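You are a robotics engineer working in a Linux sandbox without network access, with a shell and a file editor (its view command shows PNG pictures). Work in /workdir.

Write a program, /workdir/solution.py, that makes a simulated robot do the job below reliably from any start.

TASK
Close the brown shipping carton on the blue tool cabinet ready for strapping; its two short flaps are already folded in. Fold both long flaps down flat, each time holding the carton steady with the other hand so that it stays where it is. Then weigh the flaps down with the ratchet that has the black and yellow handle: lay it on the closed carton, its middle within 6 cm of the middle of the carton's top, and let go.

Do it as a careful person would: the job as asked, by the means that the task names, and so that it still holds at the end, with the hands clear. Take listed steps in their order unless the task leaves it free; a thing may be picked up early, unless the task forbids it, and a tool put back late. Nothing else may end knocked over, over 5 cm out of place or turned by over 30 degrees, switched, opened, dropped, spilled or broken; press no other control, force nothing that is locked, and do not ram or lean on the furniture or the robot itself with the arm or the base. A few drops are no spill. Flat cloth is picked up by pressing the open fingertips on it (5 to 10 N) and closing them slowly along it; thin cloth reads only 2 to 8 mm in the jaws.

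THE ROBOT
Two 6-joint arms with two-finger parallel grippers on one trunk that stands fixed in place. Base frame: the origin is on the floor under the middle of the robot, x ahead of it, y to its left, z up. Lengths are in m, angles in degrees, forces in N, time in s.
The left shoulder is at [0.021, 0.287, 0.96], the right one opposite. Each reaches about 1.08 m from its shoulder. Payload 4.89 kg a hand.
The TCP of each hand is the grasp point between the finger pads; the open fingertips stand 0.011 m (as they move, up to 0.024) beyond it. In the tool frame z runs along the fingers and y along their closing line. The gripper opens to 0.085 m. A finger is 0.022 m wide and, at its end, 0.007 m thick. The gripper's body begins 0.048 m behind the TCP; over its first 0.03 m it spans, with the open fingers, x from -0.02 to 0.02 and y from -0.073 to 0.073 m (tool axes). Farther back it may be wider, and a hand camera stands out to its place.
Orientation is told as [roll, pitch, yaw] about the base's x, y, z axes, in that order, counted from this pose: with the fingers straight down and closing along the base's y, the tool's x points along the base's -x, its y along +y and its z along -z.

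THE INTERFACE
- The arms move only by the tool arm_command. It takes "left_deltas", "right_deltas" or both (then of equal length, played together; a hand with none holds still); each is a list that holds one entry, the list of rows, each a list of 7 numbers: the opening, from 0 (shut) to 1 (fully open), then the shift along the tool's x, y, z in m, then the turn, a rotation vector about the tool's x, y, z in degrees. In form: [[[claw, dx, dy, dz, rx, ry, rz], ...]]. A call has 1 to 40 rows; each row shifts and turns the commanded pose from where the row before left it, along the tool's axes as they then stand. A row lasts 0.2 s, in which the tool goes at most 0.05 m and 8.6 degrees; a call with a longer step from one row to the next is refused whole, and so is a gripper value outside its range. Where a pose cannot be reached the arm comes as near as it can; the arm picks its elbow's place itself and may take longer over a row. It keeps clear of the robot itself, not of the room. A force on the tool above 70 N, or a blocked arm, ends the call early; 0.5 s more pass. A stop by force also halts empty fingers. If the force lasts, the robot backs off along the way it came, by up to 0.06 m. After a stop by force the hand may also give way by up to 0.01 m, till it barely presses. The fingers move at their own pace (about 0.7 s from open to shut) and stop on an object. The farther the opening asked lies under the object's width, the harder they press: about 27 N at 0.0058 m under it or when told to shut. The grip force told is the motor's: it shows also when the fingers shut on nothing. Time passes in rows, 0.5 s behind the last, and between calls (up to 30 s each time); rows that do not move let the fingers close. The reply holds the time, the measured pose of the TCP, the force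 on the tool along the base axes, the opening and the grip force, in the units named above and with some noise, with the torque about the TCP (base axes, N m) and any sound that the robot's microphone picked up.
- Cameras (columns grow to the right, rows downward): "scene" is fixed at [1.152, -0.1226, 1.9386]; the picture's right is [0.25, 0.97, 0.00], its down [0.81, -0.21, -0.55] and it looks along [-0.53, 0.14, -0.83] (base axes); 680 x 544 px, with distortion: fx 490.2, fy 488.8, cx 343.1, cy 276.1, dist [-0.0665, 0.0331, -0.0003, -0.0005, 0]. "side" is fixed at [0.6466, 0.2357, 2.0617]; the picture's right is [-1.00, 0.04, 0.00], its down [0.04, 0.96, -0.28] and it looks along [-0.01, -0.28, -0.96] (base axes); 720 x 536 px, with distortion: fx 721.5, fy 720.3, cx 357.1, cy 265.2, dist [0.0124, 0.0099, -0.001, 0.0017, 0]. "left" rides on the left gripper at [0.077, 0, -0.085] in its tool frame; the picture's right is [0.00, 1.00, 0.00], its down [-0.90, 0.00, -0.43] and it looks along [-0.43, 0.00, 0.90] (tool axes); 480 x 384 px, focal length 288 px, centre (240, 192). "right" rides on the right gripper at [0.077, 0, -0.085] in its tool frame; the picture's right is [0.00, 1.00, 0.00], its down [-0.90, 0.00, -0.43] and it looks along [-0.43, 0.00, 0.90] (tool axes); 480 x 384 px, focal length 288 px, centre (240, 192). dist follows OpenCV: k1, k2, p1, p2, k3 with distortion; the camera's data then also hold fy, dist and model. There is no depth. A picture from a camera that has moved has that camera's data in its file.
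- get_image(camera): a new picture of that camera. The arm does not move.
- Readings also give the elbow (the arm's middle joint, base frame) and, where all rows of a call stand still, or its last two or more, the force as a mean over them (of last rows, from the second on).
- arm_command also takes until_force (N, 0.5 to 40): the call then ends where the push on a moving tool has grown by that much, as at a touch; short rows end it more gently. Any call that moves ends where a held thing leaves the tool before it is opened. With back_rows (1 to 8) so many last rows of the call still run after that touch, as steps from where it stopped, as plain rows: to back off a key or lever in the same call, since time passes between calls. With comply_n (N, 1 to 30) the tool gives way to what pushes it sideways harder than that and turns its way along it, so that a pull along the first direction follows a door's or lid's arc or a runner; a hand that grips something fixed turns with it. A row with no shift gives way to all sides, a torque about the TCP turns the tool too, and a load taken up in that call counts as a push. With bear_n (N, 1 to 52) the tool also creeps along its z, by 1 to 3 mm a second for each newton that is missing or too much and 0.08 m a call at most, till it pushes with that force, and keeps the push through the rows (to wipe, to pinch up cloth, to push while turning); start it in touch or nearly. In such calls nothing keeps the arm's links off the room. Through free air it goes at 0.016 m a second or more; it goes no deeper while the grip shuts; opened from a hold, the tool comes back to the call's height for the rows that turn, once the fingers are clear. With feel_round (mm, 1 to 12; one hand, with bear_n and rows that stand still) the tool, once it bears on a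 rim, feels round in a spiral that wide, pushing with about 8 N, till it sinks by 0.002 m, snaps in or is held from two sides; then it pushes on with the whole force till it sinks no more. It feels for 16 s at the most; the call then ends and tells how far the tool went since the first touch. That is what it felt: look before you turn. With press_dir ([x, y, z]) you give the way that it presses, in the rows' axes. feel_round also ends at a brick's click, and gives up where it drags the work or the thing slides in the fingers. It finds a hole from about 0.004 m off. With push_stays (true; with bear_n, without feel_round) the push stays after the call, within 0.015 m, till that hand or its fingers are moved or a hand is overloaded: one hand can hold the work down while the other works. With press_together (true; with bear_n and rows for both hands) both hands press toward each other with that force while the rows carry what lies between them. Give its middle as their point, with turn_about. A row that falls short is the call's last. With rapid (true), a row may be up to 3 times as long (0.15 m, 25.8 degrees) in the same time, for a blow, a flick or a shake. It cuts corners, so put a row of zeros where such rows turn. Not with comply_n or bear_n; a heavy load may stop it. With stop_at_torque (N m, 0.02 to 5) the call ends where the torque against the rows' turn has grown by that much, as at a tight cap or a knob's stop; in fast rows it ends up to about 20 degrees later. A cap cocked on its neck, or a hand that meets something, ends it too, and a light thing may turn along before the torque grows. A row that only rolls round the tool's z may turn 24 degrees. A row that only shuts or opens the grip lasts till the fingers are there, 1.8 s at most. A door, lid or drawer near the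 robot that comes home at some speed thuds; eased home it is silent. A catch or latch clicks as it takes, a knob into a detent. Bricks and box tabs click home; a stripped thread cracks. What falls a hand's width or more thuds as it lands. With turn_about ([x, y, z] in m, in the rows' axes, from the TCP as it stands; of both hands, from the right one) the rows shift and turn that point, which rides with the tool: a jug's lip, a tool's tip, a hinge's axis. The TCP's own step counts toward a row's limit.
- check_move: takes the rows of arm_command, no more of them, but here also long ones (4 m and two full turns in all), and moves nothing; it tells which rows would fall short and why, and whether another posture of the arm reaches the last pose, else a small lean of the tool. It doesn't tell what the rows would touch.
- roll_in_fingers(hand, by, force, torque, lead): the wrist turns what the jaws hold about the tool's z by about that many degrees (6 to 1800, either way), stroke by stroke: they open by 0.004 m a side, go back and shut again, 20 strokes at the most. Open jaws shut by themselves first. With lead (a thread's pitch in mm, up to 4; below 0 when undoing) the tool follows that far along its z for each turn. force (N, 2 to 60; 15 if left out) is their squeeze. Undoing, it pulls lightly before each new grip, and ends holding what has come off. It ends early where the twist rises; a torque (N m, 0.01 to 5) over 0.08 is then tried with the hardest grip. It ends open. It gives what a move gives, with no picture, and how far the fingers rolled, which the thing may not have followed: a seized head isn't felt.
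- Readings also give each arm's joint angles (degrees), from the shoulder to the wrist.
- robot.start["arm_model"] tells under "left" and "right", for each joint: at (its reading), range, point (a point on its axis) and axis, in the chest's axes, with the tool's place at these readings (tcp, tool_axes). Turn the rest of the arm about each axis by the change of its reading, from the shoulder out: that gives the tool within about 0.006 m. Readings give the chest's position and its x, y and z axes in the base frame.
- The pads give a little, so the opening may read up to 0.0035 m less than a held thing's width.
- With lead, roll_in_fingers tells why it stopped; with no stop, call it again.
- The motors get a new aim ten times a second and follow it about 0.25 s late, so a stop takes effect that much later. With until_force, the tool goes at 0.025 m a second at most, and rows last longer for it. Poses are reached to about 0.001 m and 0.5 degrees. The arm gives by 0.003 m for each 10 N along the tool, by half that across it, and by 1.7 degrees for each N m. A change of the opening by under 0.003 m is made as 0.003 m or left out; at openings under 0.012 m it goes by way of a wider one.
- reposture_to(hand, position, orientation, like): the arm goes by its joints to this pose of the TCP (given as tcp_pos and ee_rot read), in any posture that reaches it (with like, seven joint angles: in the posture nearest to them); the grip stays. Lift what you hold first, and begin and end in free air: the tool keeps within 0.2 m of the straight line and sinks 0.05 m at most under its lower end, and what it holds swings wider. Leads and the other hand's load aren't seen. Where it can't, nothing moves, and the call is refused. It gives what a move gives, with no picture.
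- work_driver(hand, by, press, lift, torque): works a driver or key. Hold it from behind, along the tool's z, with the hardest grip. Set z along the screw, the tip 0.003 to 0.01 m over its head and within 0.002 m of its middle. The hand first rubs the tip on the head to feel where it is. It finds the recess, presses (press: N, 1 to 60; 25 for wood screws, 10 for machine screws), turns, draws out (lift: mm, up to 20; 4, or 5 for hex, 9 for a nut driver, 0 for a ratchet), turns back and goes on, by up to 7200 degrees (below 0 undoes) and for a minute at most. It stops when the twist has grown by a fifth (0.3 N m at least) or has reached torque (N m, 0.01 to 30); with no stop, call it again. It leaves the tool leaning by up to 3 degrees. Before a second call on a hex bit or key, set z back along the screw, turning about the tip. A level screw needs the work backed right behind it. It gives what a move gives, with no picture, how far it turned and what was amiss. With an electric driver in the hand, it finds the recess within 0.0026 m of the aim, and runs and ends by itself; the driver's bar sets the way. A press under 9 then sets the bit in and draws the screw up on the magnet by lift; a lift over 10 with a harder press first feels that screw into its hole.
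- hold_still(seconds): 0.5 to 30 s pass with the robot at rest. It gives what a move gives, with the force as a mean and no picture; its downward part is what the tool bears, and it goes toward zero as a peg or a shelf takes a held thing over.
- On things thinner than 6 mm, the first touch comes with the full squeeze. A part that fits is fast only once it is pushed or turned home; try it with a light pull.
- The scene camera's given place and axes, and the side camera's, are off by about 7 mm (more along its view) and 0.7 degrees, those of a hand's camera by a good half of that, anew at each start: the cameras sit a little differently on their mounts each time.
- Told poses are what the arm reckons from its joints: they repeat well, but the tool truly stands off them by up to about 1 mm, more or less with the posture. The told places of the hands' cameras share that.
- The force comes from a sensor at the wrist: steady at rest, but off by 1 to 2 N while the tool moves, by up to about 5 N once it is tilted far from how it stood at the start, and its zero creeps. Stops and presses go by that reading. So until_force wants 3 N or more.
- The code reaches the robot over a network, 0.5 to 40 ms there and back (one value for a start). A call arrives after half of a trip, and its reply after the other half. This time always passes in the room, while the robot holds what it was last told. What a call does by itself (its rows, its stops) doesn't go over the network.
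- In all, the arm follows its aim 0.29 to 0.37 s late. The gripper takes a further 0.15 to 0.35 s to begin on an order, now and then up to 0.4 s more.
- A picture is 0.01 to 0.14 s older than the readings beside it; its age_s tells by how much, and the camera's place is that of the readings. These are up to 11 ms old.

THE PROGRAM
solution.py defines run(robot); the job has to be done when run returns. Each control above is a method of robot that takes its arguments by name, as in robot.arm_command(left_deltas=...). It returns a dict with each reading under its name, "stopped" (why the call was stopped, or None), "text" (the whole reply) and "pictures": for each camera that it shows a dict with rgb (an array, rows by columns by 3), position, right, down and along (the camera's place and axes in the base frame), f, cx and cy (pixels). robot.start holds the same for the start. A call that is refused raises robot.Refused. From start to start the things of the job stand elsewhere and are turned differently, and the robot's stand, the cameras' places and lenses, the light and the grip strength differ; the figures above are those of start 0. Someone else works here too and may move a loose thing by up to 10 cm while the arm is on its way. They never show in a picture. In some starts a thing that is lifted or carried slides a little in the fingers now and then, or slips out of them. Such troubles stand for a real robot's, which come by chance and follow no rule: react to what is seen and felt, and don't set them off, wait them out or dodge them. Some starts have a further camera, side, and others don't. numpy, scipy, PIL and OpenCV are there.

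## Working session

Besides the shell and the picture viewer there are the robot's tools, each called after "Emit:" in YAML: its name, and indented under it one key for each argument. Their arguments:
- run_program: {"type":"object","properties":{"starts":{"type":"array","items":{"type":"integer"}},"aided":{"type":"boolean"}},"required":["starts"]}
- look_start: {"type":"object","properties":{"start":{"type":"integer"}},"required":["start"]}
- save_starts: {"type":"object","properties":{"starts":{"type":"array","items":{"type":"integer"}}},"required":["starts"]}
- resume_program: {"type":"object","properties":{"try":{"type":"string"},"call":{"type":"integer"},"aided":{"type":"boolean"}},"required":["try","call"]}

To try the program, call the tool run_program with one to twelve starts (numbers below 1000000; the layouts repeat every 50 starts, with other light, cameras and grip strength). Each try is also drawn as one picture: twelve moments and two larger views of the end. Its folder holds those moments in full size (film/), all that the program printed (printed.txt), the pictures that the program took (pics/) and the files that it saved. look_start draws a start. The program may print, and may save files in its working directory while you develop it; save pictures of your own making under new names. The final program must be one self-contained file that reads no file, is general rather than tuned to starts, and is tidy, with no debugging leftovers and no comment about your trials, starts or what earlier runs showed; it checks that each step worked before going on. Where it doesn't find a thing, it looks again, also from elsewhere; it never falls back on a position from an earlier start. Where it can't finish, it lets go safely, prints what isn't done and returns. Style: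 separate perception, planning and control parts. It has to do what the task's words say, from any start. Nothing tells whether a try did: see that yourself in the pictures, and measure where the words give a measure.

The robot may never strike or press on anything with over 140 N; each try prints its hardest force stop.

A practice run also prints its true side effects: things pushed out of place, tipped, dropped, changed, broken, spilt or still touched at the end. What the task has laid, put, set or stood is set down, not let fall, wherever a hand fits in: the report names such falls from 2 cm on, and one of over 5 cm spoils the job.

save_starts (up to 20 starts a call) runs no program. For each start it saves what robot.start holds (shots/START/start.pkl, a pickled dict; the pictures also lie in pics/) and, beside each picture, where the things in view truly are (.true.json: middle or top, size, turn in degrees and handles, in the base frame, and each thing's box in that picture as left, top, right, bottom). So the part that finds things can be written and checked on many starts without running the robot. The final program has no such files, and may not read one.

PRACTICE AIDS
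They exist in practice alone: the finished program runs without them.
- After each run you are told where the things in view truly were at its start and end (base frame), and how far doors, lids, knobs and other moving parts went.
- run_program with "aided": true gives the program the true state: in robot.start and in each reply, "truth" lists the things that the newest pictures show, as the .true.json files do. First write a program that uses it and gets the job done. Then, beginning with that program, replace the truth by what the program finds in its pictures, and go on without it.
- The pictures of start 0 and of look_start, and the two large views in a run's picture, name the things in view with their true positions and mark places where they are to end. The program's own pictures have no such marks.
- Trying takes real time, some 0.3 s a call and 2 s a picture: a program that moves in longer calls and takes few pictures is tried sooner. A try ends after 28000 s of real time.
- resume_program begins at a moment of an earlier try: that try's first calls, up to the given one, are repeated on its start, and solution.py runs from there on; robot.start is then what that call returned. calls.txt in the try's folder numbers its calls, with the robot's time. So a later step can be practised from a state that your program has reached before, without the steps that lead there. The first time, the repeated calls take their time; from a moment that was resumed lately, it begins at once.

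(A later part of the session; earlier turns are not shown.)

Emit:
run_program:
  starts: [50,56,57,60,61,63,69,72,73,76,80,84]

```text
start 50: the program ran to its end; ended at 187 s after 102 calls; force stops 0; side effects: none; picture: runs/028_start50/film.png
truly, at the start (base frame, m): empty shipping carton middle [0.8, 0.067, 1.051], turned 0.0 degrees; empty shipping carton front flap middle [0.8, -0.013, 1.192], turned to -35.2 degrees (shut -90.0, open 60.0); empty shipping carton back flap middle [0.8, 0.147, 1.192], turned to -35.2 degrees (shut -90.0, open 60.0); ratchet middle [0.895, -0.168, 0.976], turned 84.0 degrees; empty shipping carton left flap middle [0.694, 0.067, 1.142], turned to -90.0 degrees (shut -90.0, open 60.0)
truly, at the end (base frame, m): empty shipping carton middle [0.803, 0.067, 1.051], turned 0.0 degrees; empty shipping carton front flap middle [0.803, 0.01, 1.147], turned to -90.0 degrees (shut -90.0, open 60.0); empty shipping carton back flap middle [0.803, 0.123, 1.147], turned to -90.0 degrees (shut -90.0, open 60.0); ratchet middle [0.813, 0.066, 1.165], turned 50.0 degrees
truly, parts that move: empty shipping carton front flap turns from -90 (shut) to 60 (open) degrees: -35.2 at the start, -90 to -35.2 on the way, -90 at the end; empty shipping carton back flap turns from -90 (shut) to 60 (open) degrees: -35.2 at the start, -90 to -35.2 on the way, -90 at the end; empty shipping carton left flap turns from -90 (shut) to 60 (open) degrees: -90 at the start, -90 to -90 on the way, -90 at the end; empty shipping carton right flap turns from -90 (shut) to 60 (open) degrees: -90 at the start, -90 to -90 on the way, -90 at the end; top tool cabinet drawer slides from 0 (shut) to 375 (open) mm: 0 at the start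, 0 to 0 on the way, 0 at the end; second tool cabinet drawer slides from 0 (shut) to 375 (open) mm: 0 at the start, 0 to 0 on the way, 0 at the end; third tool cabinet drawer slides from 0 (shut) to 375 (open) mm: 0 at the start, 0 to 0 on the way, 0 at the end; fourth tool cabinet drawer slides from 0 (shut) to 375 (open) mm: 0 at the start, 0 to 0 on the way, 0 at the end
Done: the carton is closed and the ratchet lies on it.

start 56: the program ran to its end; ended at 184 s after 102 calls; force stops 0; side effects: none; picture: runs/028_start56/film.png
truly, at the start (base frame, m): empty shipping carton middle [0.6, 0.145, 1.051], turned 0.0 degrees; empty shipping carton front flap middle [0.6, 0.065, 1.192], turned to -35.2 degrees (shut -90.0, open 60.0); empty shipping carton back flap middle [0.6, 0.225, 1.192], turned to -35.2 degrees (shut -90.0, open 60.0); ratchet middle [0.736, -0.124, 0.976], turned -90.0 degrees; empty shipping carton left flap middle [0.494, 0.145, 1.142], turned to -90.0 degrees (shut -90.0, open 60.0); spanner middle [0.45, -0.105, 0.964], turned -90.0 degrees; aluminium block middle [0.54, 0.145, 1.016], turned -90.0 degrees; empty shipping carton right flap middle [0.706, 0.145, 1.142], turned to -90.0 degrees (shut -90.0, open 60.0)
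truly, at the end (base frame, m): empty shipping carton middle [0.603, 0.145, 1.051], turned 0.0 degrees; empty shipping carton front flap middle [0.603, 0.088, 1.147], turned to -90.0 degrees (shut -90.0, open 60.0); empty shipping carton back flap middle [0.603, 0.201, 1.147], turned to -90.0 degrees (shut -90.0, open 60.0); ratchet middle [0.604, 0.145, 1.165], turned -90.0 degrees; empty shipping carton left flap middle [0.497, 0.145, 1.142], turned to -90.0 degrees (shut -90.0, open 60.0)
truly, parts that move: empty shipping carton front flap turns from -90 (shut) to 60 (open) degrees: -35.2 at the start, -90 to -35.2 on the way, -90 at the end; empty shipping carton back flap turns from -90 (shut) to 60 (open) degrees: -35.2 at the start, -90 to -35.2 on the way, -90 at the end; empty shipping carton left flap turns from -90 (shut) to 60 (open) degrees: -90 at the start, -90 to -90 on the way, -90 at the end; empty shipping carton right flap turns from -90 (shut) to 60 (open) degrees: -90 at the start, -90 to -90 on the way, -90 at the end; top tool cabinet drawer slides from 0 (shut) to 375 (open) mm: 0 at the start, 0 to 0 on the way, 0 at the end; second tool cabinet drawer slides from 0 (shut) to 375 (open) mm: 0 at the start, 0 to 0 on the way, 0 at the end; third tool cabinet drawer slides from 0 (shut) to 375 (open) mm: 0 at the start, 0 to 0 on the way, 0 at the end
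Done: the carton is closed and the ratchet lies on it.

start 57: the program ran to its end; ended at 224 s after 115 calls; force stops 0; side effects: none; picture: runs/028_start57/film.png
truly, at the start (base frame, m): empty shipping carton middle [0.572, -0.262, 1.051], turned -89.0 degrees; empty shipping carton front flap middle [0.492, -0.263, 1.192], turned to -35.2 degrees (shut -90.0, open 60.0); empty shipping carton back flap middle [0.652, -0.261, 1.192], turned to -35.2 degrees (shut -90.0, open 60.0); ratchet middle [0.604, 0.119, 0.976], turned -4.0 degrees; empty shipping carton right flap middle [0.573, -0.368, 1.142], turned to -90.0 degrees (shut -90.0, open 60.0); empty shipping carton left flap middle [0.571, -0.156, 1.142], turned to -90.0 degrees (shut -90.0, open 60.0); aluminium block middle [0.573, -0.322, 1.016], turned -179.0 degrees; aluminium block middle [0.572, -0.202, 1.016], turned -179.0 degrees
truly, at the end (base frame, m): empty shipping carton middle [0.572, -0.265, 1.051], turned -89.0 degrees; empty shipping carton front flap middle [0.515, -0.265, 1.147], turned to -90.0 degrees (shut -90.0, open 60.0); empty shipping carton back flap middle [0.628, -0.264, 1.147], turned to -90.0 degrees (shut -90.0, open 60.0); ratchet middle [0.571, -0.265, 1.165], turned 0.0 degrees; empty shipping carton right flap middle [0.573, -0.371, 1.142], turned to -90.0 degrees (shut -90.0, open 60.0); empty shipping carton left flap middle [0.571, -0.159, 1.142], turned to -90.0 degrees (shut -90.0, open 60.0); aluminium block middle [0.573, -0.325, 1.016], turned -179.0 degrees
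truly, parts that move: empty shipping carton front flap turns from -90 (shut) to 60 (open) degrees: -35.2 at the start, -90 to -35.2 on the way, -90 at the end; empty shipping carton back flap turns from -90 (shut) to 60 (open) degrees: -35.2 at the start, -90 to -35.2 on the way, -90 at the end; empty shipping carton right flap turns from -90 (shut) to 60 (open) degrees: -90 at the start, -90 to -90 on the way, -90 at the end; empty shipping carton left flap turns from -90 (shut) to 60 (open) degrees: -90 at the start, -90 to -90 on the way, -90 at the end; top tool cabinet drawer slides from 0 (shut) to 375 (open) mm: 0 at the start, 0 to 0 on the way, 0 at the end
Setback: the ratchet does not show where it lay.
Done: the carton is closed and the ratchet lies on it.

start 60: the program ran to its end; ended at 196 s after 102 calls; force stops 0; side effects: none; picture: runs/028_start60/film.png
truly, at the start (base frame, m): empty shipping carton middle [0.637, -0.263, 1.051], turned -157.0 degrees; empty shipping carton front flap middle [0.605, -0.189, 1.192], turned to -35.2 degrees (shut -90.0, open 60.0); empty shipping carton back flap middle [0.668, -0.336, 1.192], turned to -35.5 degrees (shut -90.0, open 60.0); ratchet middle [0.605, 0.132, 0.976], turned 28.0 degrees; empty shipping carton right flap middle [0.539, -0.305, 1.142], turned to -90.0 degrees (shut -90.0, open 60.0); aluminium block middle [0.581, -0.288, 1.016], turned 113.0 degrees; empty shipping carton left flap middle [0.734, -0.221, 1.142], turned to -90.0 degrees (shut -90.0, open 60.0)
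truly, at the end (base frame, m): empty shipping carton middle [0.638, -0.263, 1.051], turned -157.0 degrees; empty shipping carton front flap middle [0.616, -0.211, 1.147], turned to -90.0 degrees (shut -90.0, open 60.0); empty shipping carton back flap middle [0.661, -0.315, 1.147], turned to -90.0 degrees (shut -90.0, open 60.0); ratchet middle [0.641, -0.263, 1.165], turned 114.0 degrees; empty shipping carton right flap middle [0.541, -0.305, 1.142], turned to -90.0 degrees (shut -90.0, open 60.0); spray bottle trigger middle [0.476, 0.564, 1.105], turned to -0.0 degrees (shut 0.0, open 20.0)
truly, parts that move: empty shipping carton front flap turns from -90 (shut) to 60 (open) degrees: -35.2 at the start, -90 to -35.2 on the way, -90 at the end; empty shipping carton back flap turns from -90 (shut) to 60 (open) degrees: -35.5 at the start, -90 to -35.5 on the way, -90 at the end; empty shipping carton right flap turns from -90 (shut) to 60 (open) degrees: -90 at the start, -90 to -90 on the way, -90 at the end; empty shipping carton left flap turns from -90 (shut) to 60 (open) degrees: -90 at the start, -90 to -90 on the way, -90 at the end; spray bottle trigger turns from 0 (shut) to 20 (open) degrees: -0 at the start, -0 to -0 on the way, -0 at the end; top tool cabinet drawer slides from 0 (shut) to 375 (open) mm: 0 at the start, 0 to 0 on the way, 0 at the end; second tool cabinet drawer slides from 0 (shut) to 375 (open) mm: 0 at the start, 0 to 0 on the way, 0 at the end; third tool cabinet drawer slides from 0 (shut) to 375 (open) mm: 0 at the start, 0 to 0 on the way, 0 at the end
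Done: the carton is closed and the ratchet lies on it.

start 61: the program ran to its end; ended at 190 s after 102 calls; force stops 0; side effects: none; picture: runs/028_start61/film.png
truly, at the start (base frame, m): empty shipping carton middle [0.605, -0.188, 1.051], turned 2.0 degrees; empty shipping carton front flap middle [0.608, -0.268, 1.192], turned to -35.2 degrees (shut -90.0, open 60.0); empty shipping carton back flap middle [0.602, -0.108, 1.192], turned to -35.2 degrees (shut -90.0, open 60.0); ratchet middle [0.569, 0.173, 0.976], turned -52.0 degrees; empty shipping carton left flap middle [0.499, -0.192, 1.142], turned to -90.0 degrees (shut -90.0, open 60.0); aluminium block middle [0.545, -0.19, 1.016], turned -88.0 degrees; empty shipping carton right flap middle [0.711, -0.184, 1.142], turned to -90.0 degrees (shut -90.0, open 60.0); aluminium block middle [0.665, -0.186, 1.016], turned -88.0 degrees
truly, at the end (base frame, m): empty shipping carton middle [0.607, -0.19, 1.051], turned 3.0 degrees; empty shipping carton front flap middle [0.609, -0.246, 1.147], turned to -90.0 degrees (shut -90.0, open 60.0); empty shipping carton back flap middle [0.604, -0.133, 1.147], turned to -90.0 degrees (shut -90.0, open 60.0); ratchet middle [0.605, -0.193, 1.165], turned -87.0 degrees; empty shipping carton left flap middle [0.501, -0.194, 1.142], turned to -90.0 degrees (shut -90.0, open 60.0)
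truly, parts that move: empty shipping carton front flap turns from -90 (shut) to 60 (open) degrees: -35.2 at the start, -90 to -35.2 on the way, -90 at the end; empty shipping carton back flap turns from -90 (shut) to 60 (open) degrees: -35.2 at the start, -90 to -35.2 on the way, -90 at the end; empty shipping carton left flap turns from -90 (shut) to 60 (open) degrees: -90 at the start, -90 to -90 on the way, -90 at the end; empty shipping carton right flap turns from -90 (shut) to 60 (open) degrees: -90 at the start, -90 to -90 on the way, -90 at the end; top tool cabinet drawer slides from 0 (shut) to 375 (open) mm: 0 at the start, 0 to 0 on the way, 0 at the end
Done: the carton is closed and the ratchet lies on it.

start 63: the program ran to its end; ended at 191 s after 102 calls; force stops 0; side effects: none; picture: runs/028_start63/film.png
truly, at the start (base frame, m): empty shipping carton middle [0.654, -0.166, 1.051], turned 89.0 degrees; empty shipping carton front flap middle [0.734, -0.167, 1.192], turned to -35.2 degrees (shut -90.0, open 60.0); empty shipping carton back flap middle [0.574, -0.165, 1.192], turned to -35.2 degrees (shut -90.0, open 60.0); ratchet middle [0.668, 0.136, 0.976], turned 117.0 degrees; empty shipping carton left flap middle [0.652, -0.272, 1.142], turned to -90.0 degrees (shut -90.0, open 60.0); empty shipping carton right flap middle [0.656, -0.06, 1.142], turned to -90.0 degrees (shut -90.0, open 60.0); aluminium block middle [0.653, -0.226, 1.016], turned -1.0 degrees
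truly, at the end (base frame, m): empty shipping carton middle [0.655, -0.168, 1.051], turned 89.0 degrees; empty shipping carton front flap middle [0.712, -0.169, 1.147], turned to -90.0 degrees (shut -90.0, open 60.0); empty shipping carton back flap middle [0.599, -0.167, 1.147], turned to -90.0 degrees (shut -90.0, open 60.0); ratchet middle [0.65, -0.174, 1.165], turned 178.0 degrees; empty shipping carton left flap middle [0.653, -0.274, 1.142], turned to -90.0 degrees (shut -90.0, open 60.0)
truly, parts that move: empty shipping carton front flap turns from -90 (shut) to 60 (open) degrees: -35.2 at the start, -90 to -35.2 on the way, -90 at the end; empty shipping carton back flap turns from -90 (shut) to 60 (open) degrees: -35.2 at the start, -90 to -35.2 on the way, -90 at the end; empty shipping carton left flap turns from -90 (shut) to 60 (open) degrees: -90 at the start, -90 to -90 on the way, -90 at the end; empty shipping carton right flap turns from -90 (shut) to 60 (open) degrees: -90 at the start, -90 to -90 on the way, -90 at the end; top tool cabinet drawer slides from 0 (shut) to 375 (open) mm: 0 at the start, 0 to 0 on the way, 0 at the end; second tool cabinet drawer slides from 0 (shut) to 375 (open) mm: 0 at the start, 0 to 0 on the way, 0 at the end; third tool cabinet drawer slides from 0 (shut) to 375 (open) mm: 0 at the start, 0 to 0 on the way, 0 at the end
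Done: the carton is closed and the ratchet lies on it.

start 69: the program ran to its end; ended at 191 s after 102 calls; force stops 0; side effects: none; picture: runs/028_start69/film.png
truly, at the start (base frame, m): empty shipping carton middle [0.665, -0.155, 1.051], turned -91.0 degrees; empty shipping carton front flap middle [0.585, -0.153, 1.192], turned to -35.2 degrees (shut -90.0, open 60.0); empty shipping carton back flap middle [0.745, -0.157, 1.192], turned to -35.2 degrees (shut -90.0, open 60.0); ratchet middle [0.517, 0.157, 0.976], turned 45.0 degrees; empty shipping carton right flap middle [0.663, -0.261, 1.142], turned to -90.0 degrees (shut -90.0, open 60.0); empty shipping carton left flap middle [0.667, -0.049, 1.142], turned to -90.0 degrees (shut -90.0, open 60.0)
truly, at the end (base frame, m): empty shipping carton middle [0.666, -0.157, 1.051], turned -91.0 degrees; empty shipping carton front flap middle [0.61, -0.155, 1.147], turned to -90.0 degrees (shut -90.0, open 60.0); empty shipping carton back flap middle [0.723, -0.158, 1.147], turned to -90.0 degrees (shut -90.0, open 60.0); ratchet middle [0.665, -0.159, 1.165], turned -1.0 degrees; empty shipping carton right flap middle [0.663, -0.263, 1.142], turned to -90.0 degrees (shut -90.0, open 60.0)
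truly, parts that move: empty shipping carton front flap turns from -90 (shut) to 60 (open) degrees: -35.2 at the start, -90 to -35.2 on the way, -90 at the end; empty shipping carton back flap turns from -90 (shut) to 60 (open) degrees: -35.2 at the start, -90 to -35.2 on the way, -90 at the end; empty shipping carton right flap turns from -90 (shut) to 60 (open) degrees: -90 at the start, -90 to -90 on the way, -90 at the end; empty shipping carton left flap turns from -90 (shut) to 60 (open) degrees: -90 at the start, -90 to -90 on the way, -90 at the end; top tool cabinet drawer slides from 0 (shut) to 375 (open) mm: 0 at the start, 0 to 0 on the way, 0 at the end
Done: the carton is closed and the ratchet lies on it.

start 72: the program ran to its end; ended at 224 s after 119 calls; force stops 0; side effects: none; picture: runs/028_start72/film.png
truly, at the start (base frame, m): empty shipping carton middle [0.598, -0.272, 1.051], turned 17.0 degrees; empty shipping carton front flap middle [0.621, -0.348, 1.192], turned to -35.2 degrees (shut -90.0, open 60.0); empty shipping carton back flap middle [0.575, -0.195, 1.192], turned to -35.3 degrees (shut -90.0, open 60.0); ratchet middle [0.587, -0.003, 0.976], turned -63.0 degrees; empty shipping carton left flap middle [0.496, -0.302, 1.142], turned to -90.0 degrees (shut -90.0, open 60.0); aluminium block middle [0.54, -0.289, 1.016], turned -73.0 degrees; empty shipping carton right flap middle [0.699, -0.241, 1.142], turned to -90.0 degrees (shut -90.0, open 60.0); aluminium block middle [0.655, -0.254, 1.016], turned -73.0 degrees
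truly, at the end (base frame, m): empty shipping carton middle [0.599, -0.273, 1.051], turned 17.0 degrees; empty shipping carton front flap middle [0.616, -0.327, 1.147], turned to -90.0 degrees (shut -90.0, open 60.0); empty shipping carton back flap middle [0.583, -0.219, 1.147], turned to -90.0 degrees (shut -90.0, open 60.0); ratchet middle [0.601, -0.267, 1.165], turned -74.0 degrees; empty shipping carton left flap middle [0.498, -0.304, 1.142], turned to -90.0 degrees (shut -90.0, open 60.0); empty shipping carton right flap middle [0.701, -0.242, 1.142], turned to -90.0 degrees (shut -90.0, open 60.0); aluminium block middle [0.541, -0.29, 1.016], turned -73.0 degrees
truly, parts that move: empty shipping carton front flap turns from -90 (shut) to 60 (open) degrees: -35.2 at the start, -90 to -35.2 on the way, -90 at the end; empty shipping carton back flap turns from -90 (shut) to 60 (open) degrees: -35.3 at the start, -90 to -35.3 on the way, -90 at the end; empty shipping carton left flap turns from -90 (shut) to 60 (open) degrees: -90 at the start, -90 to -90 on the way, -90 at the end; empty shipping carton right flap turns from -90 (shut) to 60 (open) degrees: -90 at the start, -90 to -90 on the way, -90 at the end; top tool cabinet drawer slides from 0 (shut) to 375 (open) mm: 0 at the start, 0 to 0 on the way, 0 at the end
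Setback: the ratchet slipped out of the fingers.
Done: the carton is closed and the ratchet lies on it.

start 73: the program ran to its end; ended at 204 s after 102 calls; force stops 0; side effects: none; picture: runs/028_start73/film.png
truly, at the start (base frame, m): empty shipping carton middle [0.72, -0.158, 1.051], turned -87.0 degrees; empty shipping carton front flap middle [0.64, -0.162, 1.192], turned to -35.2 degrees (shut -90.0, open 60.0); empty shipping carton back flap middle [0.8, -0.154, 1.192], turned to -35.2 degrees (shut -90.0, open 60.0); ratchet middle [0.637, 0.189, 0.976], turned -36.0 degrees; empty shipping carton left flap middle [0.715, -0.052, 1.142], turned to -90.0 degrees (shut -90.0, open 60.0)
truly, at the end (base frame, m): empty shipping carton middle [0.721, -0.16, 1.051], turned -88.0 degrees; empty shipping carton front flap middle [0.665, -0.162, 1.147], turned to -90.0 degrees (shut -90.0, open 60.0); empty shipping carton back flap middle [0.778, -0.157, 1.147], turned to -90.0 degrees (shut -90.0, open 60.0); ratchet middle [0.721, -0.162, 1.165], turned -18.0 degrees
truly, parts that move: empty shipping carton front flap turns from -90 (shut) to 60 (open) degrees: -35.2 at the start, -90 to -35.2 on the way, -90 at the end; empty shipping carton back flap turns from -90 (shut) to 60 (open) degrees: -35.2 at the start, -90 to -35.2 on the way, -90 at the end; empty shipping carton left flap turns from -90 (shut) to 60 (open) degrees: -90 at the start, -90 to -90 on the way, -90 at the end; top tool cabinet drawer slides from 0 (shut) to 375 (open) mm: 0 at the start, 0 to 0 on the way, 0 at the end; empty shipping carton right flap turns from -90 (shut) to 60 (open) degrees: -90 at the start, -90 to -90 on the way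, -90 at the end; second tool cabinet drawer slides from 0 (shut) to 375 (open) mm: 0 at the start, 0 to 0 on the way, 0 at the end; third tool cabinet drawer slides from 0 (shut) to 375 (open) mm: 0 at the start, 0 to 0 on the way, 0 at the end
Done: the carton is closed and the ratchet lies on it.

start 76: the program ran to its end; ended at 194 s after 102 calls; force stops 0; side effects: none; picture: runs/028_start76/film.png
truly, at the start (base frame, m): empty shipping carton middle [0.544, -0.155, 1.051], turned 82.0 degrees; empty shipping carton front flap middle [0.623, -0.166, 1.192], turned to -35.2 degrees (shut -90.0, open 60.0); empty shipping carton back flap middle [0.465, -0.144, 1.192], turned to -35.2 degrees (shut -90.0, open 60.0); ratchet middle [0.506, 0.12, 0.976], turned 39.0 degrees; empty shipping carton left flap middle [0.53, -0.26, 1.142], turned to -90.0 degrees (shut -90.0, open 60.0); empty shipping carton right flap middle [0.558, -0.05, 1.142], turned to -90.0 degrees (shut -90.0, open 60.0); aluminium block middle [0.536, -0.214, 1.016], turned -8.0 degrees; aluminium block middle [0.552, -0.096, 1.016], turned -8.0 degrees
truly, at the end (base frame, m): empty shipping carton middle [0.546, -0.154, 1.051], turned 82.0 degrees; empty shipping carton front flap middle [0.602, -0.162, 1.147], turned to -90.0 degrees (shut -90.0, open 60.0); empty shipping carton back flap middle [0.49, -0.146, 1.147], turned to -90.0 degrees (shut -90.0, open 60.0); ratchet middle [0.542, -0.153, 1.165], turned -8.0 degrees; empty shipping carton left flap middle [0.531, -0.259, 1.142], turned to -90.0 degrees (shut -90.0, open 60.0); empty shipping carton right flap middle [0.56, -0.049, 1.142], turned to -90.0 degrees (shut -90.0, open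 60.0)
truly, parts that move: empty shipping carton front flap turns from -90 (shut) to 60 (open) degrees: -35.2 at the start, -90 to -35.2 on the way, -90 at the end; empty shipping carton back flap turns from -90 (shut) to 60 (open) degrees: -35.2 at the start, -90 to -35.2 on the way, -90 at the end; empty shipping carton left flap turns from -90 (shut) to 60 (open) degrees: -90 at the start, -90 to -90 on the way, -90 at the end; empty shipping carton right flap turns from -90 (shut) to 60 (open) degrees: -90 at the start, -90 to -90 on the way, -90 at the end; top tool cabinet drawer slides from 0 (shut) to 375 (open) mm: 0 at the start, 0 to 0 on the way, 0 at the end
Done: the carton is closed and the ratchet lies on it.

start 80: the program ran to its end; ended at 190 s after 102 calls; force stops 0; side effects: none; picture: runs/028_start80/film.png
truly, at the start (base frame, m): empty shipping carton middle [0.85, 0.088, 1.051], turned 0.0 degrees; empty shipping carton front flap middle [0.85, 0.008, 1.192], turned to -35.2 degrees (shut -90.0, open 60.0); empty shipping carton back flap middle [0.85, 0.168, 1.192], turned to -35.2 degrees (shut -90.0, open 60.0); ratchet middle [0.889, -0.172, 0.976], turned 76.0 degrees
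truly, at the end (base frame, m): empty shipping carton middle [0.853, 0.088, 1.051], turned 0.0 degrees; empty shipping carton front flap middle [0.853, 0.031, 1.147], turned to -90.0 degrees (shut -90.0, open 60.0); empty shipping carton back flap middle [0.853, 0.144, 1.147], turned to -90.0 degrees (shut -90.0, open 60.0); ratchet middle [0.852, 0.082, 1.165], turned 50.0 degrees
truly, parts that move: empty shipping carton front flap turns from -90 (shut) to 60 (open) degrees: -35.2 at the start, -90 to -35.2 on the way, -90 at the end; empty shipping carton back flap turns from -90 (shut) to 60 (open) degrees: -35.2 at the start, -90 to -35.2 on the way, -90 at the end; empty shipping carton left flap turns from -90 (shut) to 60 (open) degrees: -90 at the start, -90 to -90 on the way, -90 at the end; empty shipping carton right flap turns from -90 (shut) to 60 (open) degrees: -90 at the start, -90 to -90 on the way, -90 at the end; top tool cabinet drawer slides from 0 (shut) to 375 (open) mm: 0 at the start, 0 to 0 on the way, 0 at the end; second tool cabinet drawer slides from 0 (shut) to 375 (open) mm: 0 at the start, 0 to 0 on the way, 0 at the end; third tool cabinet drawer slides from 0 (shut) to 375 (open) mm: 0 at the start, 0 to 0 on the way, 0 at the end; fourth tool cabinet drawer slides from 0 (shut) to 375 (open) mm: 0 at the start, 0 to 0 on the way, 0 at the end
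Done: the carton is closed and the ratchet lies on it.

start 84: the program ran to its end; ended at 194 s after 102 calls; force stops 0; side effects: none; picture: runs/028_start84/film.png
truly, at the start (base frame, m): empty shipping carton middle [0.65, -0.313, 1.051], turned 180.0 degrees; empty shipping carton front flap middle [0.65, -0.233, 1.192], turned to -35.2 degrees (shut -90.0, open 60.0); empty shipping carton back flap middle [0.65, -0.393, 1.192], turned to -35.2 degrees (shut -90.0, open 60.0); ratchet middle [0.594, 0.144, 0.976], turned -1.0 degrees; empty shipping carton right flap middle [0.544, -0.313, 1.142], turned to -90.0 degrees (shut -90.0, open 60.0); aluminium block middle [0.59, -0.313, 1.016], turned 90.0 degrees
truly, at the end (base frame, m): empty shipping carton middle [0.653, -0.313, 1.051], turned -180.0 degrees; empty shipping carton front flap middle [0.653, -0.256, 1.147], turned to -90.0 degrees (shut -90.0, open 60.0); empty shipping carton back flap middle [0.653, -0.369, 1.147], turned to -90.0 degrees (shut -90.0, open 60.0); ratchet middle [0.651, -0.31, 1.165], turned -91.0 degrees; empty shipping carton right flap middle [0.547, -0.313, 1.142], turned to -90.0 degrees (shut -90.0, open 60.0); spray bottle trigger middle [0.476, 0.564, 1.105], turned to -0.0 degrees (shut 0.0, open 20.0)
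truly, parts that move: empty shipping carton front flap turns from -90 (shut) to 60 (open) degrees: -35.2 at the start, -90 to -35.2 on the way, -90 at the end; empty shipping carton back flap turns from -90 (shut) to 60 (open) degrees: -35.2 at the start, -90 to -35.2 on the way, -90 at the end; empty shipping carton right flap turns from -90 (shut) to 60 (open) degrees: -90 at the start, -90 to -90 on the way, -90 at the end; spray bottle trigger turns from 0 (shut) to 20 (open) degrees: -0 at the start, -0 to -0 on the way, -0 at the end; empty shipping carton left flap turns from -90 (shut) to 60 (open) degrees: -90 at the start, -90 to -90 on the way, -90 at the end; top tool cabinet drawer slides from 0 (shut) to 375 (open) mm: 0 at the start, 0 to 0 on the way, 0 at the end; second tool cabinet drawer slides from 0 (shut) to 375 (open) mm: 0 at the start, 0 to 0 on the way, 0 at the end; third tool cabinet drawer slides from 0 (shut) to 375 (open) mm: 0 at the start, 0 to 0 on the way, 0 at the end
Done: the carton is closed and the ratchet lies on it.
```

View /workdir/runs/028_start72/film.png

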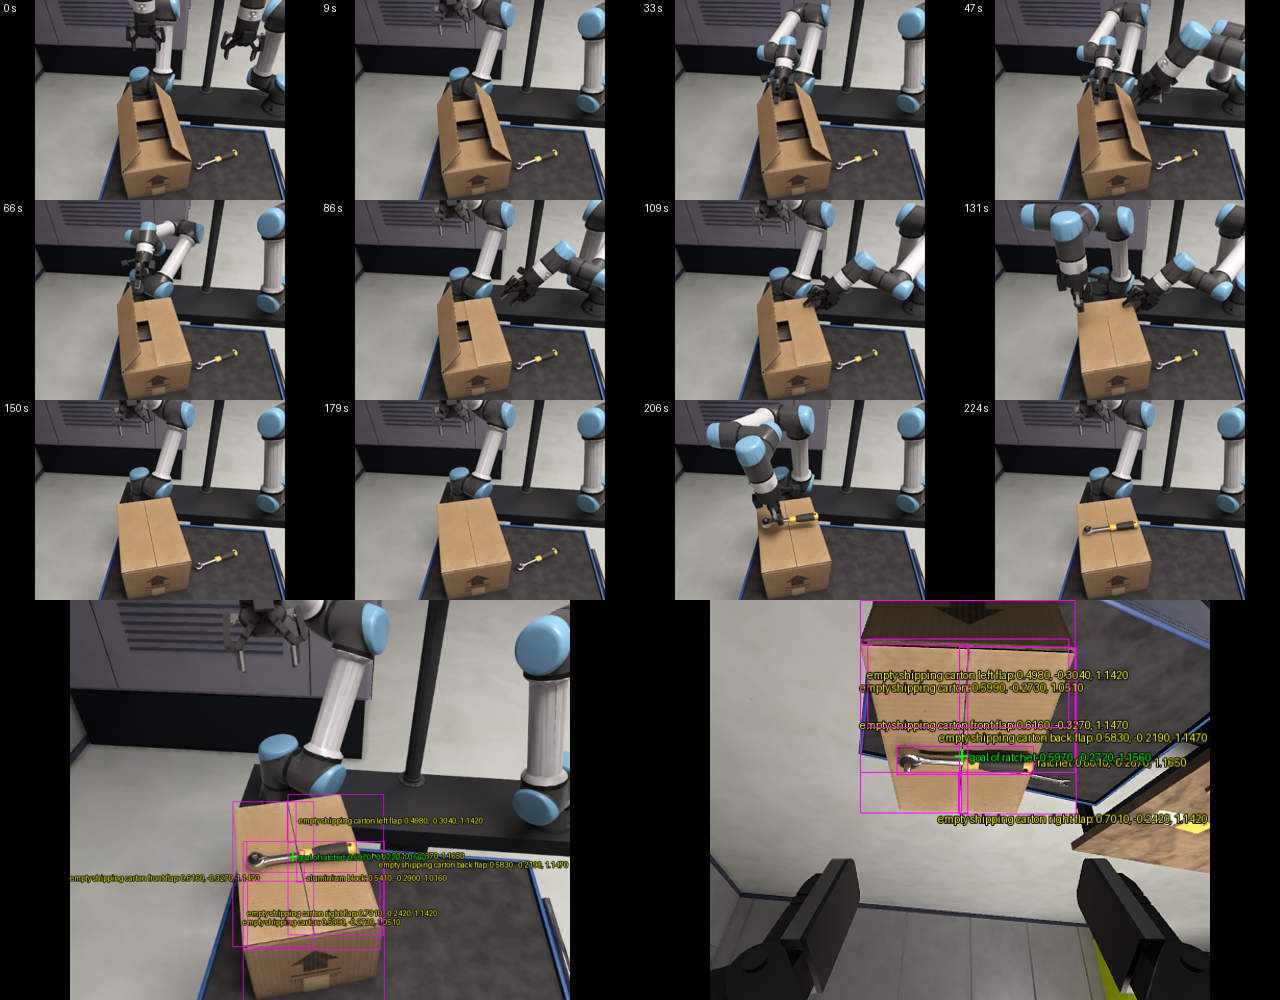

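```bash
cd /workdir; sed -n '80,110p' runs/028_start72/calls.txt | cut -c1-220; ls runs/028_start72/pics | tail -40 | tr '\n' ' '
```

```text
80 156.5 s get_image
81 159.1 s arm_command
82 160.6 s arm_command
83 163.3 s arm_command
84 163.3 s get_image
85 165.9 s arm_command
86 165.9 s get_image
87 168.1 s arm_command
88 169.6 s arm_command
89 172.1 s arm_command
90 176.5 s arm_command
91 179.0 s arm_command
92 179.0 s get_image
93 179.1 s get_image
94 179.2 s get_image
95 179.3 s get_image
96 186.0 s arm_command
97 186.0 s get_image
98 189.1 s arm_command
99 190.4 s arm_command
100 192.9 s arm_command
101 192.9 s get_image
102 195.7 s arm_command
103 195.7 s get_image
104 197.7 s arm_command
105 206.2 s arm_command
106 206.2 s get_image
107 206.3 s get_image
108 206.4 s get_image
109 206.5 s get_image
110 209.6 s arm_command
096_scene.json 096_scene.png 097_side.json 097_side.png 099_right.json 099_right.png 104_right.json 104_right.png 106_right.json 106_right.png 114_left.json 114_left.png 115_right.json 115_right.png 116_scene.json 116_scene.png 117_side.json 117_side.png 119_right.json 119_right.png 124_right.json 124_right.png 126_right.json 126_right.png 130_left.json 130_left.png 131_right.json 131_right.png 132_scene.json 132_scene.png 133_side.json 133_side.png 141_left.json 141_left.png 142_right.json 142_right.png 143_scene.json 143_scene.png 144_side.json 144_side.png 
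```

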